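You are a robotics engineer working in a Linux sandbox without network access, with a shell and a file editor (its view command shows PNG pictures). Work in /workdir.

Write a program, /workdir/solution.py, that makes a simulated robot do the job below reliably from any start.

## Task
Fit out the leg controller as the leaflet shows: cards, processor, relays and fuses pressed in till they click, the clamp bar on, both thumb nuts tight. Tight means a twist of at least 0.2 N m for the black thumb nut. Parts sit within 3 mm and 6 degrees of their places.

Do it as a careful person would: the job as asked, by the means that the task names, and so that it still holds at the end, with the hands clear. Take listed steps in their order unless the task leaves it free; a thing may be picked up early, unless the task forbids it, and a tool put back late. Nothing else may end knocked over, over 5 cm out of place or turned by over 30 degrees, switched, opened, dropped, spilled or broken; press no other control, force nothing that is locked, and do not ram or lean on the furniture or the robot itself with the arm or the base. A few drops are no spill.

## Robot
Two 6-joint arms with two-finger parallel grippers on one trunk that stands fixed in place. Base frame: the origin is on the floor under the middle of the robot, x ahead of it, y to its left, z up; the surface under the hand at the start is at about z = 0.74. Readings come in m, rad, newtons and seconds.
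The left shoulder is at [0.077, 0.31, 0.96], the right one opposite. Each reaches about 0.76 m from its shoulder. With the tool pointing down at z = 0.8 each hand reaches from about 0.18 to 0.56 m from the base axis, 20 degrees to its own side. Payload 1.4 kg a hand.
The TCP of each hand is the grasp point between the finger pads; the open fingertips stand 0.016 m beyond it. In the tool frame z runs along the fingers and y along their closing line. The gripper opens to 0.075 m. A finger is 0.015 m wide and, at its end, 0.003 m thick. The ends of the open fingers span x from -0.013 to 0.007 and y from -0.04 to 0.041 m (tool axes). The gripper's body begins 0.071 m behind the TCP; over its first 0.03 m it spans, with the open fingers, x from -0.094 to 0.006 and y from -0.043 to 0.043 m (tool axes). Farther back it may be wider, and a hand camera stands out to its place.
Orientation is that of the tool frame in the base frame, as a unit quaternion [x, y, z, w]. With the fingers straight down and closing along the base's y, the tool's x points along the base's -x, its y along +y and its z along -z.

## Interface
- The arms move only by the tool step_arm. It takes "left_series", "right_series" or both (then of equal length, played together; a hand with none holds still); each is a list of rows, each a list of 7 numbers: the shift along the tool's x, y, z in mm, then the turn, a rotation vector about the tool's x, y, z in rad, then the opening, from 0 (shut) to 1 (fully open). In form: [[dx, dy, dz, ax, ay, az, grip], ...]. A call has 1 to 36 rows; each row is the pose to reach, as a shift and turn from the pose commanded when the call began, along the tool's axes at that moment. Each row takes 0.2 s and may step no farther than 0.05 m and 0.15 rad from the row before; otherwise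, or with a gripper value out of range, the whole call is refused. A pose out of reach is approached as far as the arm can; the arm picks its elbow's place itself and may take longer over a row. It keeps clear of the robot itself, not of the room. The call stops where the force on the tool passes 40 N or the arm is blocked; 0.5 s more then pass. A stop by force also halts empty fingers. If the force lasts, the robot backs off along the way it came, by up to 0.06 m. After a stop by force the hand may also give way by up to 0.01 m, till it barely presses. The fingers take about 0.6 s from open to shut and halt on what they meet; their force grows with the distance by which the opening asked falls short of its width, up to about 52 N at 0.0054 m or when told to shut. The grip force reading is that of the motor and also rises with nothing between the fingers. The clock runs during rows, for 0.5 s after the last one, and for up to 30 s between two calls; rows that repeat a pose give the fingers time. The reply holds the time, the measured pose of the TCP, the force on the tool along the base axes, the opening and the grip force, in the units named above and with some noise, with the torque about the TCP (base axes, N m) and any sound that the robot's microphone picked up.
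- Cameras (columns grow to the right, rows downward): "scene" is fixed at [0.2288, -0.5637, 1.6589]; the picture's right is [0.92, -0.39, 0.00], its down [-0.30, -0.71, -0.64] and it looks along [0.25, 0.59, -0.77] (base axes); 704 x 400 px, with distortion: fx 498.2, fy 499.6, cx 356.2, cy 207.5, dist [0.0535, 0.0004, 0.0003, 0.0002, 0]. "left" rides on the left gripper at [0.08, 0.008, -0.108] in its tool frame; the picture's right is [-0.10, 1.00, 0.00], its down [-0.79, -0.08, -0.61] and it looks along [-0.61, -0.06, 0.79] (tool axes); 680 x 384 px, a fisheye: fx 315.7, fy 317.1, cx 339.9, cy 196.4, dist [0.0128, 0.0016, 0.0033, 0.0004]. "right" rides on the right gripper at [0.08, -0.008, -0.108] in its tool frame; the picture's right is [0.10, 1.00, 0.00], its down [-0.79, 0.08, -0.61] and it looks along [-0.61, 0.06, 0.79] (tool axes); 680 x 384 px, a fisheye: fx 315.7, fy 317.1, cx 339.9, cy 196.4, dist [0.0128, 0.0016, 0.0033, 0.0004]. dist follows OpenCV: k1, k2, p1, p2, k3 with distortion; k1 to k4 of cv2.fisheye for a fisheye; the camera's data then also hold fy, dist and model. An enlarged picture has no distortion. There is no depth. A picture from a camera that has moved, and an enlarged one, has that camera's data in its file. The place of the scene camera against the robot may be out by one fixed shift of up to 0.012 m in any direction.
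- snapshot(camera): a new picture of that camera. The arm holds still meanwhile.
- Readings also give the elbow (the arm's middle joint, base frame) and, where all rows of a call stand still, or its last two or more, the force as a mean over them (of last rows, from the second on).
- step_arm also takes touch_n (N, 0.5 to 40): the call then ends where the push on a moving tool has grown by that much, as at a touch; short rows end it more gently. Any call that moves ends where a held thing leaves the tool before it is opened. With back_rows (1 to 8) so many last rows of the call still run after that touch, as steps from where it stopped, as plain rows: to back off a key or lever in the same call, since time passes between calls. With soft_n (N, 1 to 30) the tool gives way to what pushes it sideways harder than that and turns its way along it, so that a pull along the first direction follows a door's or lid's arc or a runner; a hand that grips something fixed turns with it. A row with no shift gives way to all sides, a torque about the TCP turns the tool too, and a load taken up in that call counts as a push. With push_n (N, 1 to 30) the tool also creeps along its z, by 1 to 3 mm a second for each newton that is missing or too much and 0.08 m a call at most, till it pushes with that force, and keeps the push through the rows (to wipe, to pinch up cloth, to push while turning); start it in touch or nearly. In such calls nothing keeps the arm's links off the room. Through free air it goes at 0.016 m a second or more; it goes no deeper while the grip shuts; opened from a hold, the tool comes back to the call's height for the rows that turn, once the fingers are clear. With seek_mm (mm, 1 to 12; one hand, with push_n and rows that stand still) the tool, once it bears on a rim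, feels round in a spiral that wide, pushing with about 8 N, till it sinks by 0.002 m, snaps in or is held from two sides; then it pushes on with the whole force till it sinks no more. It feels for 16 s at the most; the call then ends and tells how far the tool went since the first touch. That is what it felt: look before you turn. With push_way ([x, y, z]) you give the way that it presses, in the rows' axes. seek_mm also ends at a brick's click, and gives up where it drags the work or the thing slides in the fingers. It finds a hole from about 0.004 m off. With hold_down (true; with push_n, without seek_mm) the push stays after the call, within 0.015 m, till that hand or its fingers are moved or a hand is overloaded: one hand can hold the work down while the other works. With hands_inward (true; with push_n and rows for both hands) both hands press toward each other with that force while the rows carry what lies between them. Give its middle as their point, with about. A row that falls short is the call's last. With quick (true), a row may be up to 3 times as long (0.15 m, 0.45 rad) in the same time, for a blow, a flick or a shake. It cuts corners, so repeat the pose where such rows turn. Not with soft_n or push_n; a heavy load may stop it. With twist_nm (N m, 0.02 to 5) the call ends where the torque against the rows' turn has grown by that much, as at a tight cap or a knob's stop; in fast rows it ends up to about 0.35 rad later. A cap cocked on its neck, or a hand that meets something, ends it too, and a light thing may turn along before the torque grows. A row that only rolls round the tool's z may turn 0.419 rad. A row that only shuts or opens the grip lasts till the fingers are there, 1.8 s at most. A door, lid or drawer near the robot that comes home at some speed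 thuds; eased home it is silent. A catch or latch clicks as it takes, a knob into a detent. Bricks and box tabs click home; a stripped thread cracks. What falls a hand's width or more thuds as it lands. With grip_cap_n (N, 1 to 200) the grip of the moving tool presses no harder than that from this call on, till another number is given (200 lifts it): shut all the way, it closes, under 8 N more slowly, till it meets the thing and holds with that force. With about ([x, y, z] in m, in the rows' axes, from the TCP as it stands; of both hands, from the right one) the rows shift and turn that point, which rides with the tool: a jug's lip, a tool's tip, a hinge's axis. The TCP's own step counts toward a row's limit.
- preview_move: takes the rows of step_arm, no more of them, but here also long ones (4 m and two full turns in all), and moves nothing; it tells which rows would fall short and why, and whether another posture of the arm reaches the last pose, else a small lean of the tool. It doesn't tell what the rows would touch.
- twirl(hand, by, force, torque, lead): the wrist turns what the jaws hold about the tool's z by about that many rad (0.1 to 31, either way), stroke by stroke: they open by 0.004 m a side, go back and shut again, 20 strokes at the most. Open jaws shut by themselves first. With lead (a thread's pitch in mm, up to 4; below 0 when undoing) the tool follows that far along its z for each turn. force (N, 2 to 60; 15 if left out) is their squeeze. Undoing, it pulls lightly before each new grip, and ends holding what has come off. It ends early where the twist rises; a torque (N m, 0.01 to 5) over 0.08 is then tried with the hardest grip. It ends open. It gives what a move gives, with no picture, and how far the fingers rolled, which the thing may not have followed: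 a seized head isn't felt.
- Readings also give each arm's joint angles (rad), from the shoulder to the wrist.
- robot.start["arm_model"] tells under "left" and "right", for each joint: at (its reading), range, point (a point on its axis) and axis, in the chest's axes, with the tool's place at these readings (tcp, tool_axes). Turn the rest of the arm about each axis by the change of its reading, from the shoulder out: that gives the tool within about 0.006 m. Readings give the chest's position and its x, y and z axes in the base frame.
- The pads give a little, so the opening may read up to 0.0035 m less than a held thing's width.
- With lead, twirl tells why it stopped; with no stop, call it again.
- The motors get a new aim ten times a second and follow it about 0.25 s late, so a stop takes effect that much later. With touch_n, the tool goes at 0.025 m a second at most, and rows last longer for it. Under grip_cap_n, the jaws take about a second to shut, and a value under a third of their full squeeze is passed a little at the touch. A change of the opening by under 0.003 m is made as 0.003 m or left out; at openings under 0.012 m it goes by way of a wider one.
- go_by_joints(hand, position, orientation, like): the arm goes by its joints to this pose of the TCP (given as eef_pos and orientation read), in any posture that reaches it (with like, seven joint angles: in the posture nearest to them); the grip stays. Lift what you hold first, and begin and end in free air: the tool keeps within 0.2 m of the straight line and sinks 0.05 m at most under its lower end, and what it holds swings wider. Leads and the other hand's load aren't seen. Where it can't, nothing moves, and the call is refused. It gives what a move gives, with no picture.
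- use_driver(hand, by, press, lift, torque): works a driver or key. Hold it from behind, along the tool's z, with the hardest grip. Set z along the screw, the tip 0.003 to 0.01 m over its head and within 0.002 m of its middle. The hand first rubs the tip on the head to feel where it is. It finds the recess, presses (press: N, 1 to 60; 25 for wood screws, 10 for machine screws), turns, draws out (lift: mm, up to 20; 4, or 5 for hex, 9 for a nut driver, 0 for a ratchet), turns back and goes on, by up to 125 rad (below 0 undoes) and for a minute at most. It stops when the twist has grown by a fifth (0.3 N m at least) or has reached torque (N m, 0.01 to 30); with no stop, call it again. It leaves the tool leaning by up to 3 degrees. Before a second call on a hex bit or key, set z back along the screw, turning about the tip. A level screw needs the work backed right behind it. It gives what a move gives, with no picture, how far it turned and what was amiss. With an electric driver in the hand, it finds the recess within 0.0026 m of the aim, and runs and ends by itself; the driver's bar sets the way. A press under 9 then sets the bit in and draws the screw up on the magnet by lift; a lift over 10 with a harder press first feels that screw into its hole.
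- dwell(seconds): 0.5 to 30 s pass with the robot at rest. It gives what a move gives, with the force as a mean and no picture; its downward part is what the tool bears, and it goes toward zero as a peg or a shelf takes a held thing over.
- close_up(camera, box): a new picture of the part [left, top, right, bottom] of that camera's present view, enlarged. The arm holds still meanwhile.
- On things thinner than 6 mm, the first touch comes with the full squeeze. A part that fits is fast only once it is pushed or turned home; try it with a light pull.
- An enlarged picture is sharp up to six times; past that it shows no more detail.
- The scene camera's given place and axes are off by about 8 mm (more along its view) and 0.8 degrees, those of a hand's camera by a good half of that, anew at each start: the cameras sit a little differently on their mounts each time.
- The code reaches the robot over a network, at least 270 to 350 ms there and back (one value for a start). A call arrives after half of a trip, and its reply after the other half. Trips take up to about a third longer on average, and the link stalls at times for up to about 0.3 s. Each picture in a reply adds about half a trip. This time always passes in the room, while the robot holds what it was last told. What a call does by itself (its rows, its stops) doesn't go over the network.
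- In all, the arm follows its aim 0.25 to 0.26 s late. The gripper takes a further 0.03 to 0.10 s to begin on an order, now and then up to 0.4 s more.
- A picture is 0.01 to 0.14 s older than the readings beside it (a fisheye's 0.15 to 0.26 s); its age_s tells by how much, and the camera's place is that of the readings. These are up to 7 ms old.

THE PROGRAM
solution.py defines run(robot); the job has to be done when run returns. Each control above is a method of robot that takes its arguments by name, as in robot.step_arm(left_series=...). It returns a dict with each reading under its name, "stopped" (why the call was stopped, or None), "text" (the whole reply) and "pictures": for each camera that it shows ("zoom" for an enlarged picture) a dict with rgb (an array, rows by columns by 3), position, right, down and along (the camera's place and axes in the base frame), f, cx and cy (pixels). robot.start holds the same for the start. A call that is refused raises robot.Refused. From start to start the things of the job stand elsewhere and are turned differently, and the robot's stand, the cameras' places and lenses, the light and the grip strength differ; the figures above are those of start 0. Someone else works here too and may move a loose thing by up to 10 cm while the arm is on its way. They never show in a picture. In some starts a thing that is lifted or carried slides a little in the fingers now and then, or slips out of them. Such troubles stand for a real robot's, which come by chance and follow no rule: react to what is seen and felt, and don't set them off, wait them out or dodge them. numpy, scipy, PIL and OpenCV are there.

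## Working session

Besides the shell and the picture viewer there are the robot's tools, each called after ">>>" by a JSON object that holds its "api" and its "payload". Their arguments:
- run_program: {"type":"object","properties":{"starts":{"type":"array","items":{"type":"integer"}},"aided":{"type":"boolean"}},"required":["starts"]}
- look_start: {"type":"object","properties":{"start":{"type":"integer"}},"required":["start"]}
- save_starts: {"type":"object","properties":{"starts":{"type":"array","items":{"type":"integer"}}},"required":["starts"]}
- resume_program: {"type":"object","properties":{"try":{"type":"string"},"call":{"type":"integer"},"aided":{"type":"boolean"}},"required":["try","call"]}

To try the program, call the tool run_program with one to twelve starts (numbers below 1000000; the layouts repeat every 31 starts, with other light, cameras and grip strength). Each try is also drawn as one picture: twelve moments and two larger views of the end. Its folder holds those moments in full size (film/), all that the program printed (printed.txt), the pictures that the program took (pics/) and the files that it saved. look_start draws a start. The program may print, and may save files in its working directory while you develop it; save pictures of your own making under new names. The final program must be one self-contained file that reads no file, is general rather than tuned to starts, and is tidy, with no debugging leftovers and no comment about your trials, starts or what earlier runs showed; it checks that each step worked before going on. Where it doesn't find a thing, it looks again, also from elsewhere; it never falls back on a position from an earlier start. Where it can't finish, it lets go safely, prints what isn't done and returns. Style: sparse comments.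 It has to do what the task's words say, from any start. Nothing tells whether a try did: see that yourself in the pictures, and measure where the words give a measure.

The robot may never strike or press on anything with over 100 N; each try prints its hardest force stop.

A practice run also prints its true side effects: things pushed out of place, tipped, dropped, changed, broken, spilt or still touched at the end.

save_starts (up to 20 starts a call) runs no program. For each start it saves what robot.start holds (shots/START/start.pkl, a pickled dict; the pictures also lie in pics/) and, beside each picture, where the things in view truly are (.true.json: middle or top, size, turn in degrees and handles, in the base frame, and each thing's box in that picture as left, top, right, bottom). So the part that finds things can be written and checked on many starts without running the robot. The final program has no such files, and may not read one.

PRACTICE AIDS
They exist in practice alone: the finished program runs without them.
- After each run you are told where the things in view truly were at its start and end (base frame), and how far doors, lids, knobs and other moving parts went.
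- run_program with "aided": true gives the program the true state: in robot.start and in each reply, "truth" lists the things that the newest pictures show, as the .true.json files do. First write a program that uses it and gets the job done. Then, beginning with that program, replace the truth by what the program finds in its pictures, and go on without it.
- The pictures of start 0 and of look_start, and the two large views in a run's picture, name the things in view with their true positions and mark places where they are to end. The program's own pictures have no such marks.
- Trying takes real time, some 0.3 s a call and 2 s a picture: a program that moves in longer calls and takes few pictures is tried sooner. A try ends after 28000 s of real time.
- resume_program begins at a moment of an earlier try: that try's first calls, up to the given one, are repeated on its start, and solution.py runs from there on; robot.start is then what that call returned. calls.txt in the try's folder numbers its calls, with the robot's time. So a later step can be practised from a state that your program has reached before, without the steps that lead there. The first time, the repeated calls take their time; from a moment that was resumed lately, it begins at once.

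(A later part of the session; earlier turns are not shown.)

>>> {"api": "run_program", "payload": {"starts": [7,11,13,15,16,17,19,21,22,23,24,25], "aided": true}}

```text
start 7: the program ran to its end; ended at 2761 s after 1269 calls; force stops 0; side effects: none; picture: runs/054_start7/film.png
truly, at the start (base frame, m): leg controller chassis middle [0.506, 0.054, 0.785], turned 171.0 degrees; orange clamp bar middle [0.517, 0.329, 0.763], turned -88.0 degrees; purple motor card middle [0.449, 0.408, 0.775], turned -88.0 degrees; purple motor card middle [0.45, 0.352, 0.775], turned -88.0 degrees; purple motor card middle [0.452, 0.296, 0.775], turned -88.0 degrees; purple motor card middle [0.437, 0.27, 0.76], turned 91.0 degrees; yellow blade fuse middle [0.536, -0.269, 0.755], turned 50.0 degrees; green blade fuse middle [0.489, -0.108, 0.755], turned 91.0 degrees; orange blade fuse middle [0.605, -0.262, 0.755], turned -19.0 degrees; red blade fuse middle [0.553, -0.194, 0.755], turned 41.0 degrees; blue power relay middle [0.503, -0.345, 0.762], turned -111.0 degrees; blue power relay middle [0.6, -0.32, 0.762], turned -48.0 degrees; red processor module middle [0.556, -0.115, 0.762], turned -125.0 degrees; black thumb nut middle [0.574, 0.32, 0.758], turned -76.0 degrees; black thumb nut middle [0.585, 0.41, 0.758], turned -73.0 degrees; motor card board middle [0.509, 0.328, 0.753], turned -88.0 degrees
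truly, at the end (base frame, m): leg controller chassis middle [0.505, 0.054, 0.785], turned 171.0 degrees; orange clamp bar middle [0.499, 0.013, 0.814], turned -9.0 degrees; purple motor card middle [0.479, 0.016, 0.787], turned 171.0 degrees; purple motor card middle [0.55, 0.005, 0.787], turned 171.0 degrees; purple motor card middle [0.443, 0.021, 0.787], turned 171.0 degrees; purple motor card middle [0.514, 0.01, 0.787], turned 171.0 degrees; yellow blade fuse middle [0.612, 0.076, 0.78], turned -9.0 degrees; green blade fuse middle [0.586, 0.08, 0.78], turned -9.0 degrees; orange blade fuse middle [0.561, 0.084, 0.78], turned -9.0 degrees; red blade fuse middle [0.535, 0.088, 0.78], turned 171.0 degrees; blue power relay middle [0.45, 0.101, 0.781], turned 171.0 degrees; blue power relay middle [0.412, 0.107, 0.781], turned 171.0 degrees; red processor module middle [0.494, 0.095, 0.776], turned 171.0 degrees; black thumb nut middle [0.598, -0.003, 0.825], turned 160.0 degrees; black thumb nut middle [0.4, 0.028, 0.825], turned -124.0 degrees; motor card board middle [0.509, 0.328, 0.753], turned -88.0 degrees

start 11: the program ran to its end; ended at 2625 s after 1171 calls; force stops 0; side effects: none; picture: runs/054_start11/film.png
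truly, at the start (base frame, m): leg controller chassis middle [0.504, 0.055, 0.785], turned 159.0 degrees; orange clamp bar middle [0.527, 0.329, 0.763], turned -86.0 degrees; purple motor card middle [0.455, 0.405, 0.775], turned -86.0 degrees; purple motor card middle [0.459, 0.349, 0.775], turned -86.0 degrees; purple motor card middle [0.463, 0.293, 0.775], turned -86.0 degrees; purple motor card middle [0.447, 0.214, 0.758], turned 92.0 degrees; yellow blade fuse middle [0.451, -0.357, 0.755], turned -64.0 degrees; green blade fuse middle [0.463, -0.18, 0.755], turned 5.0 degrees; blue power relay middle [0.6, -0.309, 0.762], turned 79.0 degrees; blue power relay middle [0.49, -0.355, 0.762], turned -104.0 degrees; red processor module middle [0.538, -0.119, 0.763], turned 138.0 degrees; black thumb nut middle [0.481, 0.458, 0.752], turned 178.0 degrees; black thumb nut middle [0.591, 0.222, 0.758], turned 47.0 degrees; motor card board middle [0.519, 0.328, 0.753], turned -86.0 degrees
truly, at the end (base frame, m): leg controller chassis middle [0.504, 0.055, 0.785], turned 159.0 degrees; orange clamp bar middle [0.49, 0.015, 0.814], turned -21.0 degrees; purple motor card middle [0.47, 0.023, 0.787], turned 159.0 degrees; purple motor card middle [0.504, 0.01, 0.787], turned 159.0 degrees; purple motor card middle [0.437, 0.036, 0.787], turned 159.0 degrees; purple motor card middle [0.537, -0.003, 0.787], turned 159.0 degrees; yellow blade fuse middle [0.613, 0.054, 0.78], turned -21.0 degrees; green blade fuse middle [0.589, 0.063, 0.78], turned -21.0 degrees; orange blade fuse middle [0.565, 0.073, 0.78], turned -21.0 degrees; red blade fuse middle [0.54, 0.082, 0.78], turned 159.0 degrees; blue power relay middle [0.424, 0.126, 0.781], turned 159.0 degrees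; blue power relay middle [0.46, 0.112, 0.781], turned 159.0 degrees; red processor module middle [0.501, 0.096, 0.776], turned 159.0 degrees; black thumb nut middle [0.583, -0.02, 0.825], turned -35.0 degrees; black thumb nut middle [0.396, 0.051, 0.825], turned -23.0 degrees; motor card board middle [0.519, 0.328, 0.753], turned -86.0 degrees

start 13: the program ran to its end; ended at 3241 s after 1446 calls; force stops 0; side effects: none; picture: runs/054_start13/film.png
truly, at the start (base frame, m): leg controller chassis middle [0.512, 0.044, 0.785], turned -99.0 degrees; orange clamp bar middle [0.535, 0.331, 0.763], turned -91.0 degrees; purple motor card middle [0.47, 0.414, 0.775], turned -91.0 degrees; purple motor card middle [0.469, 0.358, 0.775], turned -91.0 degrees; purple motor card middle [0.468, 0.302, 0.775], turned -91.0 degrees; purple motor card middle [0.439, 0.224, 0.758], turned 62.0 degrees; yellow blade fuse middle [0.412, -0.168, 0.744], turned 88.0 degrees; green blade fuse middle [0.555, -0.201, 0.755], turned -85.0 degrees; orange blade fuse middle [0.596, -0.215, 0.755], turned -168.0 degrees; red blade fuse middle [0.5, -0.236, 0.755], turned -74.0 degrees; blue power relay middle [0.417, -0.134, 0.755], turned -178.0 degrees; blue power relay middle [0.539, -0.27, 0.762], turned 156.0 degrees; red processor module middle [0.555, -0.158, 0.764], turned -90.0 degrees; black thumb nut middle [0.644, 0.383, 0.747], turned 130.0 degrees; black thumb nut middle [0.583, 0.257, 0.758], turned -22.0 degrees; motor card board middle [0.527, 0.331, 0.753], turned -91.0 degrees
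truly, at the end (base frame, m): leg controller chassis middle [0.511, 0.044, 0.785], turned -100.0 degrees; orange clamp bar middle [0.552, 0.037, 0.814], turned 80.0 degrees; purple motor card middle [0.555, 0.052, 0.787], turned -100.0 degrees; purple motor card middle [0.549, 0.016, 0.787], turned -100.0 degrees; purple motor card middle [0.561, 0.087, 0.787], turned -100.0 degrees; purple motor card middle [0.543, -0.019, 0.787], turned -100.0 degrees; yellow blade fuse middle [0.491, 0.151, 0.78], turned -100.0 degrees; green blade fuse middle [0.486, 0.125, 0.78], turned -100.0 degrees; orange blade fuse middle [0.482, 0.099, 0.78], turned -100.0 degrees; red blade fuse middle [0.478, 0.074, 0.78], turned -100.0 degrees; blue power relay middle [0.457, -0.048, 0.781], turned -100.0 degrees; blue power relay middle [0.463, -0.011, 0.781], turned -100.0 degrees; red processor module middle [0.471, 0.032, 0.776], turned -100.0 degrees; black thumb nut middle [0.535, -0.062, 0.825], turned 90.0 degrees; black thumb nut middle [0.57, 0.135, 0.825], turned -49.0 degrees; motor card board middle [0.512, 0.33, 0.753], turned -87.0 degrees

start 15: the program ran to its end; ended at 2751 s after 1240 calls; force stops 0; side effects: none; picture: runs/054_start15/film.png
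truly, at the start (base frame, m): leg controller chassis middle [0.494, -0.058, 0.785], turned -152.0 degrees; orange clamp bar middle [0.543, 0.228, 0.763], turned -91.0 degrees; purple motor card middle [0.48, 0.311, 0.775], turned -91.0 degrees; purple motor card middle [0.478, 0.255, 0.775], turned -91.0 degrees; purple motor card middle [0.477, 0.199, 0.775], turned -91.0 degrees; purple motor card middle [0.442, 0.094, 0.752], turned -116.0 degrees; yellow blade fuse middle [0.648, -0.302, 0.744], turned -8.0 degrees; green blade fuse middle [0.466, -0.28, 0.755], turned -13.0 degrees; orange blade fuse middle [0.604, -0.437, 0.755], turned -45.0 degrees; red blade fuse middle [0.525, -0.318, 0.755], turned -85.0 degrees; blue power relay middle [0.555, -0.501, 0.757], turned -92.0 degrees; blue power relay middle [0.467, -0.444, 0.762], turned -58.0 degrees; red processor module middle [0.555, -0.258, 0.764], turned -90.0 degrees; black thumb nut middle [0.458, 0.349, 0.758], turned -66.0 degrees; black thumb nut middle [0.597, 0.134, 0.758], turned -37.0 degrees; motor card board middle [0.535, 0.229, 0.753], turned -91.0 degrees
truly, at the end (base frame, m): leg controller chassis middle [0.487, -0.053, 0.785], turned -156.0 degrees; orange clamp bar middle [0.504, -0.091, 0.814], turned -156.0 degrees; purple motor card middle [0.485, -0.099, 0.787], turned -156.0 degrees; purple motor card middle [0.518, -0.084, 0.787], turned -156.0 degrees; purple motor card middle [0.452, -0.114, 0.787], turned -156.0 degrees; purple motor card middle [0.551, -0.07, 0.787], turned -156.0 degrees; yellow blade fuse middle [0.564, 0.024, 0.78], turned -156.0 degrees; green blade fuse middle [0.54, 0.013, 0.78], turned -156.0 degrees; orange blade fuse middle [0.516, 0.003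, 0.78], turned 24.0 degrees; red blade fuse middle [0.493, -0.008, 0.78], turned -156.0 degrees; blue power relay middle [0.38, -0.059, 0.781], turned 24.0 degrees; blue power relay middle [0.414, -0.044, 0.781], turned -156.0 degrees; red processor module middle [0.455, -0.026, 0.776], turned -156.0 degrees; black thumb nut middle [0.595, -0.05, 0.825], turned -81.0 degrees; black thumb nut middle [0.413, -0.132, 0.825], turned -117.0 degrees; fuse and relay board middle [0.528, -0.33, 0.753], turned -90.0 degrees

start 16: the program ran to its end; ended at 3316 s after 1528 calls; force stops 0; side effects: none; picture: runs/054_start16/film.png
truly, at the start (base frame, m): leg controller chassis middle [0.519, 0.157, 0.785], turned -87.0 degrees; orange clamp bar middle [0.523, 0.433, 0.763], turned -88.0 degrees; purple motor card middle [0.455, 0.512, 0.775], turned -88.0 degrees; purple motor card middle [0.457, 0.456, 0.775], turned -88.0 degrees; purple motor card middle [0.458, 0.4, 0.775], turned -88.0 degrees; purple motor card middle [0.46, 0.345, 0.775], turned -88.0 degrees; yellow blade fuse middle [0.46, -0.182, 0.755], turned 49.0 degrees; green blade fuse middle [0.505, -0.057, 0.755], turned 49.0 degrees; orange blade fuse middle [0.508, -0.225, 0.755], turned 150.0 degrees; red blade fuse middle [0.5, -0.112, 0.755], turned -115.0 degrees; blue power relay middle [0.386, -0.115, 0.754], turned -147.0 degrees; blue power relay middle [0.602, -0.157, 0.762], turned 62.0 degrees; red processor module middle [0.554, -0.016, 0.763], turned 30.0 degrees; black thumb nut middle [0.572, 0.464, 0.758], turned -88.0 degrees; black thumb nut middle [0.573, 0.394, 0.758], turned -147.0 degrees; motor card board middle [0.515, 0.433, 0.753], turned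 -88.0 degrees
truly, at the end (base frame, m): leg controller chassis middle [0.52, 0.156, 0.785], turned -88.0 degrees; orange clamp bar middle [0.562, 0.158, 0.814], turned 92.0 degrees; purple motor card middle [0.56, 0.21, 0.787], turned -88.0 degrees; purple motor card middle [0.562, 0.138, 0.787], turned -88.0 degrees; purple motor card middle [0.561, 0.174, 0.787], turned -88.0 degrees; purple motor card middle [0.564, 0.102, 0.787], turned -88.0 degrees; yellow blade fuse middle [0.477, 0.257, 0.781], turned -88.0 degrees; green blade fuse middle [0.479, 0.231, 0.78], turned -88.0 degrees; orange blade fuse middle [0.48, 0.205, 0.78], turned -88.0 degrees; red blade fuse middle [0.481, 0.179, 0.78], turned -88.0 degrees; blue power relay middle [0.485, 0.093, 0.781], turned 92.0 degrees; blue power relay middle [0.486, 0.055, 0.781], turned 92.0 degrees; red processor module middle [0.483, 0.137, 0.776], turned -88.0 degrees; black thumb nut middle [0.566, 0.058, 0.825], turned -168.0 degrees; black thumb nut middle [0.558, 0.258, 0.825], turned 151.0 degrees; motor card board middle [0.515, 0.433, 0.753], turned -88.0 degrees

start 17: the program ran to its end; ended at 2351 s after 1069 calls; force stops 0; side effects: none; picture: runs/054_start17/film.png
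truly, at the start (base frame, m): leg controller chassis middle [0.476, 0.055, 0.785], turned -92.0 degrees; orange clamp bar middle [0.538, 0.33, 0.763], turned -90.0 degrees; purple motor card middle [0.472, 0.411, 0.775], turned -90.0 degrees; purple motor card middle [0.472, 0.355, 0.775], turned -90.0 degrees; purple motor card middle [0.472, 0.299, 0.775], turned -90.0 degrees; purple motor card middle [0.472, 0.243, 0.775], turned -90.0 degrees; yellow blade fuse middle [0.581, -0.208, 0.755], turned -38.0 degrees; green blade fuse middle [0.476, -0.115, 0.755], turned 1.0 degrees; orange blade fuse middle [0.417, -0.229, 0.75], turned -173.0 degrees; red blade fuse middle [0.512, -0.205, 0.755], turned -4.0 degrees; blue power relay middle [0.4, -0.296, 0.751], turned 12.0 degrees; blue power relay middle [0.494, -0.344, 0.762], turned -76.0 degrees; red processor module middle [0.533, -0.084, 0.753], turned -84.0 degrees; black thumb nut middle [0.645, 0.258, 0.747], turned 159.0 degrees; black thumb nut middle [0.472, 0.463, 0.752], turned -172.0 degrees; motor card board middle [0.53, 0.33, 0.753], turned -90.0 degrees
truly, at the end (base frame, m): leg controller chassis middle [0.476, 0.054, 0.785], turned -92.0 degrees; orange clamp bar middle [0.518, 0.052, 0.814], turned -92.0 degrees; purple motor card middle [0.518, 0.068, 0.787], turned -92.0 degrees; purple motor card middle [0.517, 0.032, 0.787], turned -92.0 degrees; purple motor card middle [0.519, 0.104, 0.787], turned -92.0 degrees; purple motor card middle [0.515, -0.004, 0.787], turned -92.0 degrees; yellow blade fuse middle [0.442, 0.158, 0.78], turned 88.0 degrees; green blade fuse middle [0.441, 0.132, 0.78], turned -92.0 degrees; orange blade fuse middle [0.44, 0.106, 0.78], turned -92.0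 degrees; red blade fuse middle [0.438, 0.08, 0.78], turned -92.0 degrees; blue power relay middle [0.433, -0.044, 0.781], turned -92.0 degrees; blue power relay middle [0.435, -0.006, 0.781], turned 88.0 degrees; red processor module middle [0.437, 0.038, 0.776], turned -93.0 degrees; black thumb nut middle [0.513, -0.047, 0.825], turned 94.0 degrees; black thumb nut middle [0.522, 0.153, 0.825], turned -17.0 degrees; motor card board middle [0.53, 0.33, 0.753], turned -90.0 degrees

start 19: the program ran to its end; ended at 2426 s after 1043 calls; force stops 0; side effects: none; picture: runs/054_start19/film.png
truly, at the start (base frame, m): leg controller chassis middle [0.474, -0.055, 0.785], turned -85.0 degrees; orange clamp bar middle [0.538, 0.231, 0.763], turned -84.0 degrees; purple motor card middle [0.464, 0.305, 0.775], turned -84.0 degrees; purple motor card middle [0.47, 0.249, 0.775], turned -84.0 degrees; purple motor card middle [0.476, 0.193, 0.775], turned -84.0 degrees; purple motor card middle [0.418, 0.139, 0.751], turned 168.0 degrees; yellow blade fuse middle [0.41, -0.318, 0.756], turned 167.0 degrees; green blade fuse middle [0.468, -0.246, 0.768], turned -90.0 degrees; orange blade fuse middle [0.555, -0.443, 0.755], turned -169.0 degrees; red blade fuse middle [0.53, -0.227, 0.755], turned -1.0 degrees; blue power relay middle [0.527, -0.49, 0.754], turned -55.0 degrees; blue power relay middle [0.481, -0.481, 0.751], turned -106.0 degrees; red processor module middle [0.527, -0.305, 0.765], turned -150.0 degrees; black thumb nut middle [0.601, 0.121, 0.758], turned 7.0 degrees; black thumb nut middle [0.6, 0.209, 0.758], turned -106.0 degrees; motor card board middle [0.53, 0.23, 0.753], turned -84.0 degrees
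truly, at the end (base frame, m): leg controller chassis middle [0.474, -0.055, 0.785], turned -85.0 degrees; orange clamp bar middle [0.516, -0.052, 0.814], turned -85.0 degrees; purple motor card middle [0.517, -0.072, 0.787], turned -85.0 degrees; purple motor card middle [0.512, 0.0, 0.787], turned -85.0 degrees; purple motor card middle [0.514, -0.036, 0.787], turned -85.0 degrees; purple motor card middle [0.521, -0.108, 0.787], turned -85.0 degrees; yellow blade fuse middle [0.428, 0.043, 0.78], turned -85.0 degrees; green blade fuse middle [0.43, 0.017, 0.78], turned -85.0 degrees; orange blade fuse middle [0.432, -0.008, 0.78], turned 95.0 degrees; red blade fuse middle [0.434, -0.034, 0.78], turned -85.0 degrees; blue power relay middle [0.441, -0.12, 0.781], turned -85.0 degrees; blue power relay middle [0.444, -0.158, 0.781], turned -85.0 degrees; red processor module middle [0.438, -0.076, 0.776], turned -85.0 degrees; black thumb nut middle [0.524, -0.151, 0.825], turned -9.0 degrees; black thumb nut middle [0.508, 0.048, 0.825], turned 133.0 degrees; fuse and relay board middle [0.53, -0.33, 0.753], turned -90.0 degrees

start 21: the program ran to its end; ended at 2457 s after 1091 calls; force stops 0; side effects: none; picture: runs/054_start21/film.png
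truly, at the start (base frame, m): leg controller chassis middle [0.496, 0.038, 0.785], turned 32.0 degrees; orange clamp bar middle [0.551, 0.323, 0.763], turned -97.0 degrees; purple motor card middle [0.496, 0.412, 0.775], turned -97.0 degrees; purple motor card middle [0.489, 0.357, 0.775], turned -97.0 degrees; purple motor card middle [0.481, 0.301, 0.775], turned -97.0 degrees; purple motor card middle [0.448, 0.199, 0.753], turned -81.0 degrees; yellow blade fuse middle [0.419, -0.318, 0.748], turned 177.0 degrees; green blade fuse middle [0.506, -0.132, 0.755], turned 24.0 degrees; orange blade fuse middle [0.589, -0.314, 0.755], turned 84.0 degrees; red blade fuse middle [0.469, -0.204, 0.768], turned -89.0 degrees; blue power relay middle [0.586, -0.21, 0.762], turned 46.0 degrees; blue power relay middle [0.542, -0.295, 0.769], turned 86.0 degrees; red processor module middle [0.555, -0.159, 0.764], turned -89.0 degrees; black thumb nut middle [0.614, 0.422, 0.758], turned 154.0 degrees; black thumb nut middle [0.594, 0.239, 0.758], turned -69.0 degrees; motor card board middle [0.543, 0.324, 0.753], turned -97.0 degrees
truly, at the end (base frame, m): leg controller chassis middle [0.496, 0.038, 0.785], turned 32.0 degrees; orange clamp bar middle [0.473, 0.073, 0.814], turned 32.0 degrees; purple motor card middle [0.461, 0.065, 0.787], turned 32.0 degrees; purple motor card middle [0.491, 0.084, 0.787], turned 32.0 degrees; purple motor card middle [0.43, 0.046, 0.787], turned 32.0 degrees; purple motor card middle [0.521, 0.104, 0.787], turned 32.0 degrees; yellow blade fuse middle [0.431, -0.05, 0.781], turned 32.0 degrees; green blade fuse middle [0.452, -0.035, 0.78], turned 32.0 degrees; orange blade fuse middle [0.474, -0.021, 0.78], turned 32.0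 degrees; red blade fuse middle [0.496, -0.007, 0.78], turned -148.0 degrees; blue power relay middle [0.601, 0.059, 0.781], turned 32.0 degrees; blue power relay middle [0.569, 0.039, 0.781], turned 32.0 degrees; red processor module middle [0.532, 0.015, 0.776], turned 32.0 degrees; black thumb nut middle [0.389, 0.02, 0.825], turned 20.0 degrees; black thumb nut middle [0.558, 0.127, 0.825], turned -114.0 degrees; motor card board middle [0.543, 0.324, 0.753], turned -97.0 degrees

start 22: the program ran to its end; ended at 3009 s after 1433 calls; force stops 0; side effects: none; picture: runs/054_start22/film.png
truly, at the start (base frame, m): leg controller chassis middle [0.52, 0.05, 0.785], turned -90.0 degrees; orange clamp bar middle [0.538, 0.33, 0.763], turned -90.0 degrees; purple motor card middle [0.472, 0.412, 0.775], turned -90.0 degrees; purple motor card middle [0.472, 0.356, 0.775], turned -90.0 degrees; purple motor card middle [0.472, 0.3, 0.775], turned -90.0 degrees; purple motor card middle [0.459, 0.211, 0.756], turned 177.0 degrees; yellow blade fuse middle [0.5, -0.341, 0.755], turned -140.0 degrees; green blade fuse middle [0.495, -0.117, 0.755], turned -133.0 degrees; orange blade fuse middle [0.424, -0.12, 0.749], turned -178.0 degrees; red blade fuse middle [0.472, -0.189, 0.768], turned -88.0 degrees; blue power relay middle [0.537, -0.252, 0.762], turned 49.0 degrees; blue power relay middle [0.568, -0.377, 0.754], turned -79.0 degrees; red processor module middle [0.557, -0.142, 0.764], turned -88.0 degrees; black thumb nut middle [0.58, 0.324, 0.758], turned -171.0 degrees; black thumb nut middle [0.586, 0.224, 0.758], turned -39.0 degrees; motor card board middle [0.53, 0.33, 0.753], turned -90.0 degrees
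truly, at the end (base frame, m): leg controller chassis middle [0.519, 0.05, 0.785], turned -90.0 degrees; orange clamp bar middle [0.562, 0.05, 0.814], turned -90.0 degrees; purple motor card middle [0.561, 0.101, 0.787], turned -90.0 degrees; purple motor card middle [0.561, 0.065, 0.787], turned -90.0 degrees; purple motor card middle [0.561, 0.029, 0.787], turned -90.0 degrees; purple motor card middle [0.561, -0.007, 0.787], turned -90.0 degrees; yellow blade fuse middle [0.482, 0.152, 0.78], turned -90.0 degrees; green blade fuse middle [0.482, 0.126, 0.78], turned -90.0 degrees; orange blade fuse middle [0.481, 0.1, 0.78], turned 90.0 degrees; red blade fuse middle [0.481, 0.074, 0.78], turned -90.0 degrees; blue power relay middle [0.481, -0.012, 0.781], turned 90.0 degrees; blue power relay middle [0.481, -0.05, 0.781], turned -90.0 degrees; red processor module middle [0.481, 0.032, 0.776], turned -90.0 degrees; black thumb nut middle [0.561, -0.05, 0.825], turned 170.0 degrees; black thumb nut middle [0.562, 0.15, 0.825], turned -94.0 degrees; motor card board middle [0.531, 0.33, 0.753], turned -90.0 degrees

start 23: the program ran to its end; ended at 3042 s after 1403 calls; force stops 0; side effects: none; picture: runs/054_start23/film.png
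truly, at the start (base frame, m): leg controller chassis middle [0.515, -0.06, 0.785], turned -97.0 degrees; orange clamp bar middle [0.538, 0.23, 0.763], turned -90.0 degrees; purple motor card middle [0.472, 0.311, 0.775], turned -90.0 degrees; purple motor card middle [0.472, 0.255, 0.775], turned -90.0 degrees; purple motor card middle [0.483, 0.182, 0.761], turned -90.0 degrees; purple motor card middle [0.458, 0.094, 0.753], turned -75.0 degrees; yellow blade fuse middle [0.59, -0.315, 0.755], turned -122.0 degrees; green blade fuse middle [0.477, -0.327, 0.755], turned 89.0 degrees; orange blade fuse middle [0.422, -0.472, 0.744], turned -108.0 degrees; red blade fuse middle [0.43, -0.316, 0.755], turned 139.0 degrees; blue power relay middle [0.471, -0.39, 0.762], turned 1.0 degrees; blue power relay middle [0.558, -0.476, 0.751], turned 66.0 degrees; red processor module middle [0.511, -0.234, 0.762], turned -1.0 degrees; black thumb nut middle [0.648, 0.308, 0.747], turned -163.0 degrees; black thumb nut middle [0.592, 0.263, 0.758], turned -153.0 degrees; motor card board middle [0.53, 0.23, 0.753], turned -90.0 degrees
truly, at the end (base frame, m): leg controller chassis middle [0.515, -0.06, 0.785], turned -97.0 degrees; orange clamp bar middle [0.557, -0.066, 0.814], turned -97.0 degrees; purple motor card middle [0.558, -0.05, 0.787], turned -97.0 degrees; purple motor card middle [0.563, -0.014, 0.787], turned -97.0 degrees; purple motor card middle [0.549, -0.121, 0.787], turned -97.0 degrees; purple motor card middle [0.553, -0.086, 0.787], turned -97.0 degrees; yellow blade fuse middle [0.49, 0.046, 0.78], turned -97.0 degrees; green blade fuse middle [0.486, 0.02, 0.78], turned -97.0 degrees; orange blade fuse middle [0.483, -0.006, 0.78], turned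 83.0 degrees; red blade fuse middle [0.48, -0.031, 0.78], turned -97.0 degrees; blue power relay middle [0.464, -0.154, 0.781], turned -97.0 degrees; blue power relay middle [0.469, -0.117, 0.781], turned 83.0 degrees; red processor module middle [0.475, -0.073, 0.776], turned -97.0 degrees; black thumb nut middle [0.544, -0.164, 0.825], turned -35.0 degrees; black thumb nut middle [0.569, 0.034, 0.825], turned 140.0 degrees; fuse and relay board middle [0.53, -0.33, 0.753], turned -90.0 degrees

start 24: the program ran to its end; ended at 2357 s after 1063 calls; force stops 0; side effects: none; picture: runs/054_start24/film.png
truly, at the start (base frame, m): leg controller chassis middle [0.491, 0.029, 0.785], turned 166.0 degrees; orange clamp bar middle [0.545, 0.33, 0.763], turned -87.0 degrees; purple motor card middle [0.476, 0.408, 0.775], turned -87.0 degrees; purple motor card middle [0.478, 0.352, 0.775], turned -87.0 degrees; purple motor card middle [0.481, 0.297, 0.775], turned -87.0 degrees; purple motor card middle [0.484, 0.241, 0.775], turned -87.0 degrees; yellow blade fuse middle [0.403, -0.341, 0.744], turned -154.0 degrees; green blade fuse middle [0.501, -0.169, 0.755], turned 167.0 degrees; orange blade fuse middle [0.568, -0.385, 0.744], turned -59.0 degrees; red blade fuse middle [0.468, -0.202, 0.768], turned -90.0 degrees; blue power relay middle [0.582, -0.261, 0.762], turned 126.0 degrees; blue power relay middle [0.59, -0.318, 0.762], turned -1.0 degrees; red processor module middle [0.555, -0.158, 0.764], turned -90.0 degrees; black thumb nut middle [0.595, 0.286, 0.758], turned 131.0 degrees; black thumb nut middle [0.62, 0.238, 0.758], turned 44.0 degrees; motor card board middle [0.537, 0.33, 0.753], turned -87.0 degrees
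truly, at the end (base frame, m): leg controller chassis middle [0.491, 0.028, 0.785], turned 166.0 degrees; orange clamp bar middle [0.481, -0.012, 0.814], turned -14.0 degrees; purple motor card middle [0.461, -0.007, 0.787], turned 166.0 degrees; purple motor card middle [0.496, -0.016, 0.787], turned 166.0 degrees; purple motor card middle [0.426, 0.002, 0.787], turned 166.0 degrees; purple motor card middle [0.53, -0.025, 0.787], turned 166.0 degrees; yellow blade fuse middle [0.599, 0.04, 0.78], turned -14.0 degrees; green blade fuse middle [0.574, 0.046, 0.78], turned -14.0 degrees; orange blade fuse middle [0.549, 0.053, 0.78], turned -14.0 degrees; red blade fuse middle [0.524, 0.059, 0.78], turned -14.0 degrees; blue power relay middle [0.404, 0.09, 0.782], turned 166.0 degrees; blue power relay middle [0.44, 0.081, 0.781], turned -14.0 degrees; red processor module middle [0.483, 0.07, 0.776], turned 166.0 degrees; black thumb nut middle [0.577, -0.037, 0.825], turned -18.0 degrees; black thumb nut middle [0.384, 0.013, 0.825], turned -12.0 degrees; motor card board middle [0.537, 0.33, 0.753], turned -87.0 degrees

start 25: the program ran to its end; ended at 3340 s after 1539 calls; force stops 0; side effects: none; picture: runs/054_start25/film.png
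truly, at the start (base frame, m): leg controller chassis middle [0.497, 0.001, 0.785], turned -9.0 degrees; orange clamp bar middle [0.538, 0.28, 0.763], turned -90.0 degrees; purple motor card middle [0.472, 0.361, 0.775], turned -90.0 degrees; purple motor card middle [0.472, 0.305, 0.775], turned -90.0 degrees; purple motor card middle [0.472, 0.249, 0.775], turned -90.0 degrees; purple motor card middle [0.472, 0.193, 0.775], turned -90.0 degrees; yellow blade fuse middle [0.609, -0.25, 0.755], turned -86.0 degrees; green blade fuse middle [0.434, -0.265, 0.755], turned 118.0 degrees; orange blade fuse middle [0.605, -0.386, 0.755], turned 51.0 degrees; red blade fuse middle [0.434, -0.142, 0.751], turned 90.0 degrees; blue power relay middle [0.545, -0.398, 0.762], turned -81.0 degrees; blue power relay middle [0.497, -0.327, 0.762], turned 85.0 degrees; red processor module middle [0.511, -0.198, 0.763], turned -168.0 degrees; black thumb nut middle [0.451, 0.147, 0.752], turned 0.0 degrees; black thumb nut middle [0.475, 0.394, 0.758], turned 88.0 degrees; motor card board middle [0.53, 0.28, 0.753], turned -90.0 degrees
truly, at the end (base frame, m): leg controller chassis middle [0.496, 0.004, 0.785], turned -7.0 degrees; orange clamp bar middle [0.502, 0.045, 0.814], turned -7.0 degrees; purple motor card middle [0.557, 0.038, 0.787], turned -7.0 degrees; purple motor card middle [0.521, 0.043, 0.787], turned -7.0 degrees; purple motor card middle [0.45, 0.052, 0.787], turned -7.0 degrees; purple motor card middle [0.486, 0.047, 0.787], turned -7.0 degrees; yellow blade fuse middle [0.39, -0.021, 0.78], turned -7.0 degrees; green blade fuse middle [0.415, -0.024, 0.78], turned -7.0 degrees; orange blade fuse middle [0.441, -0.027, 0.78], turned 173.0 degrees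; red blade fuse middle [0.467, -0.031, 0.78], turned -7.0 degrees; blue power relay middle [0.552, -0.041, 0.781], turned -7.0 degrees; blue power relay middle [0.59, -0.047, 0.781], turned 173.0 degrees; red processor module middle [0.509, -0.036, 0.776], turned -7.0 degrees; black thumb nut middle [0.6, 0.033, 0.825], turned -5.0 degrees; black thumb nut middle [0.402, 0.058, 0.825], turned 146.0 degrees; fuse and relay board middle [0.53, -0.28, 0.753], turned -90.0 degrees
```

```bash
cd /workdir; pkill -f 'seq 1 400'; awk '{print $1,$4,$8,$9}' tmp/mem.txt | awk 'NR%25==0' | tr '\n' ';'; echo; for d in runs/054_start*; do echo $d $(tail -1 $d/printed.txt) $(grep -h '^time' $d/printed.txt | tail -1) $(grep -c TROUBLE $d/dbg.txt); done; grep -h TROUBLE runs/054_start*/dbg.txt | sed 's/^[0-9 ]*//' | sort | uniq -c | sort -rn | cut -c1-200
```

```text
07:26 2892 1092 1.85;07:34 2946 1038 2.12;07:43 3046 938 0.89;07:51 3123 861 1.24;07:59 1828 2156 0.19;08:08 876 3108 0.01;
runs/054_start11 0
runs/054_start13 8
runs/054_start15 0
runs/054_start16 12
runs/054_start17 1
runs/054_start19 2
runs/054_start21 0
runs/054_start22 4
runs/054_start23 13
runs/054_start24 0
runs/054_start25 7
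runs/054_start7 1
     10 TROUBLE Lost the thumb nut is not where it was 
      8 TROUBLE Trouble the left arm was stopped short 
      6 TROUBLE Trouble the right arm was stopped short 
      3 TROUBLE Trouble the yellow fuse does not find its slots 
      3 TROUBLE Trouble the thumb nut is not on its stud 
      3 TROUBLE Trouble the relay does not find its slots 
      3 TROUBLE Trouble the green fuse does not find its slots 
      3 TROUBLE Lost the relay is not where it was 
      2 TROUBLE Trouble the fingers did not get round the thumb nut 
      2 TROUBLE Lost the yellow fuse is not where it was 
      1 TROUBLE Trouble there is no place to lay the clamp bar 
      1 TROUBLE Trouble the yellow fuse does not show as expected 
      1 TROUBLE Trouble the thumb nut cannot be gripped 
      1 TROUBLE Trouble the right arm was stopped in row 7 (right hand): the arm was blocked (hand on the other arm); the commanded pose is now the measured one 
      1 TROUBLE Trouble the processor is not home 
```

```bash
cd /workdir && for s in 13 16 23 25 22 19 17 7; do echo "== $s"; grep -n -E 'TROUBLE|^[0-9 ]*time|Giving' runs/054_start$s/dbg.txt | cut -c1-130 | sed 's/TROUBLE/T/' | awk '/ time /{t=$0; next} {if(t){print t; t=""}; print}' ; done; grep -h lifted runs/054_start*/dbg.txt | sed 's/.*\[//; s/\]//' | awk '{print $3}' | sort -n | awk '{a[NR]=$1} END{print NR, a[1],a[2],a[3],a[4],a[5],a[6],a[7],a[8],a[9],a[10], a[int(NR/2)], a[NR]}'
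```

```text
== 13
158: 292 time relay 564 54
160: 297 T Lost the relay is not where it was 
410: 859 time thumb nut 1609 106
440: 910 T Lost the thumb nut is not where it was 
471: 968 T Trouble the thumb nut cannot be gripped 
488: 997 T Lost the thumb nut is not where it was 
523:1063 T Lost the thumb nut is not where it was 
552:1118 T Lost the thumb nut is not where it was 
571:1153 T Lost the thumb nut is not where it was 
587:1187 T Lost the thumb nut is not where it was 
== 16
135: 259 time processor 486 49
149: 281 T Trouble the left arm was stopped short 
151: 283 T Trouble the right arm was stopped short 
159: 292 T Trouble the left arm was stopped short 
166: 300 T Trouble the left arm was stopped short 
168: 302 T Trouble the right arm was stopped short 
176: 311 T Trouble the left arm was stopped short 
183: 319 T Trouble the left arm was stopped short 
190: 327 T Trouble the left arm was stopped short 
197: 335 T Trouble the left arm was stopped short 
311: 582 time orange fuse 997 88
369: 722 T Trouble the green fuse does not find its slots 
410: 830 T Trouble the green fuse does not find its slots 
450: 935 T Trouble the green fuse does not find its slots 
== 23
111: 223 time motor card 436 45
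145: 289 T Trouble the processor is not home 
327: 658 time yellow fuse 1240 92
340: 678 T Trouble the right arm was stopped short 
346: 686 T Trouble the right arm was stopped short 
352: 694 T Trouble the right arm was stopped short 
359: 706 T Trouble the right arm was stopped short 
360: 708 T Trouble there is no place to lay the clamp bar 
382: 751 time clamp bar 1412 102
405: 793 T Trouble the thumb nut is not on its stud 
410: 801 T Trouble the thumb nut is not on its stud 
415: 809 T Trouble the thumb nut is not on its stud 
460:1048 T Trouble the fingers did not get round the thumb nut 
473:1080 time thumb nut 2051 123
491:1108 T Lost the thumb nut is not where it was 
520:1166 T Lost the thumb nut is not where it was 
532:1199 T Lost the thumb nut is not where it was 
== 25
272: 524 time green fuse 1029 76
300: 569 T Trouble the yellow fuse does not show as expected 
352: 687 T Trouble the yellow fuse does not find its slots 
392: 793 T Trouble the yellow fuse does not find its slots 
432: 895 T Trouble the yellow fuse does not find its slots 
435: 910 T Lost the yellow fuse is not where it was 
439: 924 T Lost the yellow fuse is not where it was 
443: 935 T Trouble the left arm was stopped short 
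== 22
159: 291 time relay 565 51
163: 300 T Lost the relay is not where it was 
201: 448 T Trouble the relay does not find its slots 
226: 570 T Trouble the relay does not find its slots 
251: 694 T Trouble the relay does not find its slots 
== 19
160: 299 time relay 605 56
162: 304 T Lost the relay is not where it was 
271: 526 time green fuse 998 78
290: 561 T Trouble the right arm was stopped in row 7 (right hand): the arm was blocked (hand on the other arm); the command
== 17
392: 860 time thumb nut 1651 98
399: 875 T Trouble the fingers did not get round the thumb nut 
== 7
415: 895 time thumb nut 1844 104
418: 901 T Lost the thumb nut is not where it was 
171 -1.37 -1.35 -1.34 -1.33 -1.31 -1.31 -1.28 -1.26 -1.24 -1.21 -0.92 -0.27
```

```bash
cd /workdir && sed -n 410,610p runs/054_start13/dbg.txt | cut -c1-170 | grep -v -E 'anchored|offset|stroke|hold '
```

```text
 859 time thumb nut 1609 106
 859       way [ 2. -5.]
 861       way [20. -3.]
 864     inspect thumb nut 0.34 0.46 [668.7 379.2 738.2]r[ 1.9  -0.2 -132.6] 2 [ 1.   2.  -3.6]
 864       way [ 2. -7.]
 866     inspect thumb nut 0.34 0.46 [669.2 379.2 736.9]r[-4.5 -4.9 176.6] 2 [ 1.2  1.7 -4.9]
 868     inspect thumb nut 0.37 0.44 [669.4 379.1 737.6]r[-1.6 -3.6 94. ] 0 [ 1.4  1.8 -4.2]
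 868   plan thumb nut inf None
 868     shifts [(np.float64(15.3), array([15.,  0.])), (np.float64(15.3), array([14.,  6.])), (np.float64(15.3), array([11., 11.])), (np.float64(15.3), array([ 6., 14.])
 868     drag left [669. 379. 755.] [15.  0.  0.] [664.8 374.8 771.9]r[108.7 112.  17.4]
 870     sight 0.64 103 0.73 540 [-0.5 -1.7  0.8] 0.4
 875     sight 0.66 93 0.73 505 [-0.  -0.4  0.3] 0.4
 881       gone [-1.6  1.3 -0. ] [-1.78 -0.02  4.53]
 882       gone [10.6 -1.4 -0. ] [-4.27 -0.13  4.71]
 886       way [ 8. -7.]
 888     inspect thumb nut 0.47 0.36 [669.6 379.1 744.3]r[37.9 31.7 75.5] 49 [-4.2  2.8  0.5]
 888   plan thumb nut inf None
 888     shifts [(np.float64(6.4), array([ 0., 90.])), (np.float64(7.4), array([ 55., -23.])), (np.float64(7.6), array([55., 23.])), (np.float64(7.7), array([ 0., 75.]))]
 888     drag left [676. 378. 760.] [ 0. 90.  0.] [672.1 377.6 776.1]r[113.3 113.3 25.3]
 888       way [10. -2.]
 890     sight 0.81 111 0.64 410 [-0.3 -1.8  1. ] 0.3
 896     sight 0.81 109 0.63 392 [-0.2  0.1  1.4] 0.4
 899       gone [-3.  -1.2 -0. ] [3.57 0.01 3.09]
 900       gone [-0.5  4.5 -0. ] [-2.63 -1.02  3.09]
 901       gone [-5.9 20.9 -0. ] [ 0.29 -0.8   1.4 ]
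 902       gone [-8.8 35.6 -0. ] [-2.9  -1.07  1.72]
 903       gone [-9.9 43.3 -0. ] [-6.66 -3.25  3.04]
 904       gone [-9.1 46.7 -0. ] [-7.39 -4.59  4.42]
 908       way [  9. -11.]
 910     inspect thumb nut 0.02 0.62 [666.7 415.5 753.2]r[67.2 -36.7 -109.6] 161 [-5.3 -7.6  3.3]
 910 TROUBLE Lost the thumb nut is not where it was 
 921    cand dark [666. 385. 757.] 0.64 3 [0.64]
 923       way [ 7. -4.]
 925     inspect thumb nut 0.39 0.51 [663. 384.3 740.7]r[-35.8 24.4 -11.9] 1 [ 1.8  1.7 -3.9]
 925   plan thumb nut inf None
 925     shifts [(np.float64(14.2), array([75.,  0.])), (np.float64(15.0), array([83., 34.])), (np.float64(15.3), array([15.,  0.])), (np.float64(15.3), array([14.,  6.])
 925     drag left [667. 389. 760.] [75.  0.  0.] [658.9 391.4 775. ]r[-112.3  90.2 -22.5]
 927     sight 0.85 69 0.61 258 [-0.3  3.9 -2.4] 1.3
 931     sight 0.94 51 0.65 234 [-1.1 -0.1  0.7] 0.7
 935       gone [-2.7  0.4 -0. ] [-0.51 -0.17  3.81]
 936       gone [ 5.5  1.7 -0. ] [-4.37 -0.54  5.2 ]
 937       gone [15.5  1.3 -0. ] [-5.75 -0.13  3.76]
 938       gone [18.   1.2 -0. ] [-8.59 -0.12  6.98]
 942       way [19. -5.]
 945     inspect thumb nut 0.12 0.57 [681.3 391.5 749.5]r[-101.8 -39.6 142.1] 119 [-8.4 -4.3  2.6]
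 945       way [ 5. -9.]
 947     inspect thumb nut 0.35 0.5 [670.2 384.8 737.7]r[ 6.3  -2.3 -153.1] 48 [-13.4  -8.3  -3.6]
 949     inspect thumb nut 0.4 0.55 [670.3 384.8 738.4]r[1.6 -3.3 -53.4] 47 [-13.1  -8.4  -2.9]
 949   plan thumb nut inf None
 949     shifts [(np.float64(15.3), array([15.,  0.])), (np.float64(15.3), array([14.,  6.])), (np.float64(15.3), array([11., 11.])), (np.float64(15.3), array([ 6., 14.])
 949     drag left [670. 385. 755.] [15.  0.  0.] [666.9 379.8 771.9]r[94. 126.3 21.6]
 949       way [ 3. -2.]
 951     sight 0.64 96 0.76 503 [-1.3 -3.8  3.3] 0.1
 956     sight 0.67 84 0.76 469 [ 1.5 -1.6 -3.1] 0.3
 960       gone [-2.4 -0.1 -0. ] [-1.46 -0.51  4.76]
 961       gone [ 9.9  0.1 -0. ] [-4.87 -0.63  4.08]
 962       gone [11.7 -0.7 -0. ] [-6.18 -0.33  4.88]
 964       way [ 2. -2.]
 966       way [12. -6.]
 968     inspect thumb nut 0.6 0.53 [673.5 379.1 741.8]r[-51.9  21.1 -146.7] 45 [-3.4 -0.5 -0.7]
 968   plan thumb nut inf None
 968 TROUBLE Trouble the thumb nut cannot be gripped 
 970       way [14. -3.]
 972       way [18. -2.]
 974     inspect thumb nut 0.36 0.65 [673.9 381. 739.4]r[14.8 39.1 20.9] 1 [ 0.4  1.9 -5.5]
 974   plan thumb nut inf None
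 974     shifts [(np.float64(7.2), array([ 0., 90.])), (np.float64(7.6), array([34., 83.])), (np.float64(8.1), array([ 0., 75.])), (np.float64(8.6), array([90.,  0.]))]
 974     drag left [680. 380. 759.] [ 0. 90.  0.] [676. 379.6 775.2]r[113.3 113.3 25.3]
 974       way [ 9. -2.]
 976     sight 0.76 115 0.68 440 [-0.4 -2.9 -3.2] 0.4
 983     sight 0.76 112 0.68 425 [-0.2  0.   3.6] 0.4
 987       gone [-3.2 -1.8 -0. ] [-3.47 -0.05  3.9 ]
 988       gone [-0.5  4.3 -0. ] [ 0.19 -1.41  2.11]
 989       gone [-6.  24.8 -0. ] [-1.63 -0.72  2.6 ]
 990       gone [-12.3  36.8  -0. ] [-2.82 -1.34  1.9 ]
 991       gone [-12.1  39.   -0. ] [-5.48 -3.86  4.59]
 995       way [ 8. -8.]
 997     inspect thumb nut 0.01 0.89 [666.3 413.3 745. ]r[39. -48.4 -67.7] 101 [-6.1 -3.2 -1.9]
 997 TROUBLE Lost the thumb nut is not where it was 
1007    cand dark [669. 385. 754.] 0.72 3 [0.62]
1009       way [ 8. -4.]
1011     inspect thumb nut 0.34 0.8 [667.3 381.5 740.4]r[-42.5 -1.1 -45.9] 0 [ 1.4  1.6 -3.5]
1013     inspect thumb nut 0.35 0.55 [668.3 382. 739.8]r[5.6 53.6 138.3] 1 [ 2.4  2.1 -4.1]
1013       way [ 6. -4.]
1015     inspect thumb nut 0.38 0.51 [668.1 381.9 740.4]r[5.6 54. 139. ] 1 [ 2.2  2.  -3.5]
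1015   plan thumb nut inf None
1015     shifts [(np.float64(15.3), array([15.,  0.])), (np.float64(15.3), array([14.,  6.])), (np.float64(15.3), array([11., 11.])), (np.float64(15.3), array([ 6., 14.])
1015     drag left [670. 388. 759.] [15.  0.  0.] [666.4 383.6 775.6]r[108.7 112.  17.4]
1017     sight 0.68 107 0.7 542 [-1.1 -3.3  1.2] 1.1
1021     sight 0.68 105 0.72 535 [-0.5  0.7  0.7] 0.2
1026       gone [-3.  -2.1 -0. ] [ 0.24 -0.08  4.1 ]
1027       gone [ 8.9 -0.9 -0. ] [-3.86 -0.86  2.92]
1028       gone [10.4 -1.  -0. ] [-2.59 -0.06  2.04]
1032       way [11. -5.]
1034     inspect thumb nut 0.21 0.92 [670.7 373.7 739.7]r[-16.7 15.1 107.3] 26 [-8.6 -6.7 -5.5]
1034       way [  0. -10.]
1036     inspect thumb nut 0.22 0.74 [664.4 376. 738. ]r[-56.  15.6 -130. ] 43 [-9.1 -6.3 -9.1]
1038     inspect thumb nut 0.34 0.36 [663.8 375.2 742.2]r[26.1 32.7 86.7] 39 [-10.4  -7.   -4.1]
1038   plan thumb nut inf None
1038     shifts [(np.float64(9.7), array([ 0., 90.])), (np.float64(15.3), array([15.,  0.])), (np.float64(15.3), array([14.,  6.])), (np.float64(15.3), array([11., 11.]))
1038     drag left [670. 376. 759.] [ 0. 90.  0.] [665.5 380. 775.1]r[-108.7 112.  -17.4]
1038       way [ 0. -2.]
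1040     sight 0.55 114 0.65 421 [ 1.8  1.1 -3.4] 1.6
1046     sight 0.53 113 0.62 386 [ 1.8  2.6 -2.7] 1.7
1050       gone [-1.4  0.3 -0. ] [ 0.39 -0.07  4.91]
1051       gone [-1.2  5.5 -0. ] [-4.17 -1.94  4.78]
1052       gone [-5.8 21.7 -0. ] [-2.01 -1.9   3.35]
1053       gone [-4.3 29.3 -0. ] [-2.9  -3.42  2.3 ]
1054       gone [-3.7 43.5 -0. ] [-2.74 -3.13  2.47]
1055       gone [-3.2 54.1 -0. ] [-4.86 -4.39  3.16]
1056       gone [-3.3 65.4 -0. ] [-5.23 -4.96  3.15]
1060       way [10. -5.]
1063     inspect thumb nut 0.01 0.75 [670.8 440.5 748.1]r[111.3 -31.9 -107.3] 178 [-5.4 -4.4  3.5]
1063 TROUBLE Lost the thumb nut is not where it was 
1073    cand dark [668. 368. 754.] 0.76 3 [0.64]
1075       way [ 5. -5.]
1077     inspect thumb nut 0.41 0.71 [667.5 367.2 743. ]r[0.9 -0.9 -97.8] 2 [0.8 0.2 2.7]
1077   plan thumb nut inf None
1077     shifts [(np.float64(15.3), array([15.,  0.])), (np.float64(15.3), array([14.,  6.])), (np.float64(15.3), array([11., 11.])), (np.float64(15.3), array([ 6., 14.])
1077     drag left [667. 367. 755.] [15.  0.  0.] [664.4 362.2 771.6]r[94. 126.3 21.6]
1079     sight 0.67 87 0.76 467 [-0.7 -1.   1.5] 0.2
1083     sight 0.72 76 0.74 411 [-0.1  0.8 -0.1] 0.2
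1087       gone [-2.1  0.1 -0. ] [-1.9  -0.52  5.12]
1088       gone [10.5 -0.2 -0. ] [-5.95 -0.15  5.15]
1090       way [ 2. -2.]
1092       way [11. -7.]
1094     inspect thumb nut 0.38 0.6 [670. 367.2 739.9]r[11.7 39.5 -2.4] 43 [-2.3 -1.1 -3.6]
1094   plan thumb nut inf None
1094     shifts [(np.float64(6.6), array([ 0., 90.])), (np.float64(8.2), array([34., 83.])), (np.float64(9.2), array([ 83., -34.])), (np.float64(9.8), array([14., -6.]))]
1094     drag left [676. 365. 759.] [ 0. 90.  0.] [671.9 369.4 775.6]r[-108.7 112.  -17.4]
1094       way [ 0. -2.]
1096     sight 0.7 116 0.69 478 [ 0.5  1.6 -4.2] 1.4
1101     sight 0.72 114 0.68 450 [-0.2  0.   1.6] 0.4
1106       gone [-1.9  0.4 -0. ] [1.35 0.19 3.92]
1107       gone [-3.8  9.1 -0. ] [-2.65 -1.42  2.96]
1108       gone [-8.8 21.4 -0. ] [-3.19 -2.26  2.13]
1109       gone [-7.8 32.8 -0. ] [-2.92 -2.21  2.13]
1110       gone [-6.4 46.4 -0. ] [-5.24 -2.84  2.06]
1111       gone [-6.5 55.8 -0. ] [-5.01 -3.97  2.57]
1112       gone [-5.8 63.1 -0. ] [-7.9  -5.87  4.07]
1116       way [ 8. -5.]
1118     inspect thumb nut 0.02 0 [662.4 427.5 745. ]r[26.6 -88.2 -27.9] 130 [-14.2  -2.7  -3. ]
1118 TROUBLE Lost the thumb nut is not where it was 
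1128    cand dark [665. 362. 752.] 0.61 3 [0.65]
1130       way [ 7. -4.]
1132     inspect thumb nut 0.48 0.38 [659.7 361.7 744.3]r[51.8 -20.6 141.4] 2 [0.5 2.2 0.1]
1132   plan thumb nut inf None
1132     shifts [(np.float64(7.6), array([21., 21.])), (np.float64(7.6), array([ 21., -21.])), (np.float64(7.7), array([28., 11.])), (np.float64(7.8), array([ 28., -11.])
1132     drag left [665. 358. 759.] [21. 21.  0.] [662.1 358. 776.2]r[0. 150.  0.]
1132       way [ 2. -7.]
1134     sight 0.81 28 0.85 76 [-0.9 -0.3 -0.5] 0.4
1139     sight 0.98 12 0.63 23 [-0.7 -1.4 -0.5] 0.0
1142       gone [ 1.1 -0.5 -0. ] [-2.21 -0.58  2.21]
1143       gone [ 3.7  3.9 -0. ] [-5.25 -1.2   4.11]
1144       gone [10.4 11.7 -0. ] [-5.97 -2.19  4.12]
1145       gone [14.9 22.9 -0. ] [-2.48 -1.02  2.04]
1146       gone [16.3 23.5 -0. ] [-2.29 -0.86  2.35]
1147       gone [23.3 25.5 -0. ] [-3.03 -0.15  1.73]
1149       way [23. -2.]
1151       way [ 8. -9.]
1153     inspect thumb nut 0.01 0 [685.8 378.8 752.6]r[140.3 -13.5 -51.8] 170 [-5.  -7.7 -2.1]
1153 TROUBLE Lost the thumb nut is not where it was 
1163    cand dark [665. 363. 755.] 0.66 3 [0.61]
1165       way [ 5. -8.]
1167     inspect thumb nut 0.41 0.48 [659.5 361.3 741.9]r[-53.4 -34.5 -159.2] 1 [ 0.1  2.1 -2.9]
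1167   plan thumb nut inf None
1167     shifts [(np.float64(11.1), array([90.,  0.])), (np.float64(12.7), array([ 83., -34.])), (np.float64(13.9), array([55., 23.])), (np.float64(14.1), array([30.,  0.
1167     drag left [665. 365. 759.] [90.  0.  0.] [657.3 361. 774.6]r[100.6 105.3 28.5]
1167       way [ 4. -2.]
1169     sight 0.72 74 0.73 383 [-0.2 -2.6  0.2] 0.3
1174     sight 0.78 72 0.78 320 [-0.9  0.9  0.9] 0.3
1178       gone [-3.3 -1.7 -0. ] [0.65 0.17 3.82]
1179       gone [ 6.7 -1.1 -0. ] [-3.3  -0.02  3.37]
1180       gone [15.1 -1.5 -0. ] [-3.11 -0.54  3.32]
1181       gone [18.4 -1.4 -0. ] [-8.75 -0.52  7.05]
1183       way [ 0. -2.]
1187     inspect thumb nut 0.05 0 [680.8 358.4 749.8]r[-81.9 -73.2 70.6] 135 [-7.5 -3.1 -3.1]
1187 TROUBLE Lost the thumb nut is not where it was 
1197    cand dark [663. 355. 758.] 0.76 3 [0.62]
1199       way [14. -6.]
1201     inspect thumb nut 0.45 0.56 [660.6 360.3 741.9]r[16.5 22.3 83.5] 2 [ 1.7  2.  -1.6]
1201   plan thumb nut inf None
1201     shifts [(np.float64(15.3), array([15.,  0.])), (np.float64(15.3), array([14.,  6.])), (np.float64(15.3), array([11., 11.])), (np.float64(15.3), array([ 6., 14.])
1201     drag left [665. 361. 758.] [15.  0.  0.] [662. 360.7 774.6]r[0. 150.  0.]
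1201       way [ 5. -5.]
1203     sight 0.85 44 0.78 89 [ 1.1 -0.2 -1.8] 1.2
1208     sight 0.54 5 0.02 1 [-0.  -0.1 -0. ] 0.0
1212       gone [ 1.3  1.4 -0. ] [0.64 0.12 2.59]
1213       gone [ 7.7  0.3 -0. ] [-6.18 -0.27  4.61]
1214       gone [ 9.  -0.1 -0. ] [-6.59 -0.61  5.34]
1215       gone [12.5 -0.4 -0. ] [-6.45 -0.76  5.71]
1217       way [17. -6.]
1219       way [12. -6.]
1221     inspect thumb nut 0.27 0.52 [666. 358.9 738.7]r[-8.9 -7.2 -91.1] 26 [-11.2   0.2  -2. ]
1221       way [ 4. -6.]
1223     inspect thumb nut 0.26 0.49 [663. 360.6 736.8]r[-22.2  13.9 -105.4] 4 [-11.5   0.7  -4.4]
1225     inspect thumb nut 0.39 0.38 [662.3 359.4 739.2]r[-20.9  9.7 -110.4] 7 [-12.6  -0.2  -1.8]
1225   plan thumb nut 7.1 ('left', '[1.9 -7.1 21.6]r[-115.4  88.5  47.8]', 25.4, '[662.6 361.5 765.1]r[6.2 153.8 -8.9]')
1227     sight 0.79 49 0.79 121 [-2.8  1.5  0.3] 0.5
1230     sight 0.94 22 0.52 34 [-1.1 -1.2  0.1] 0.2
1235     miss [-1.3  0.3  1. ]
```

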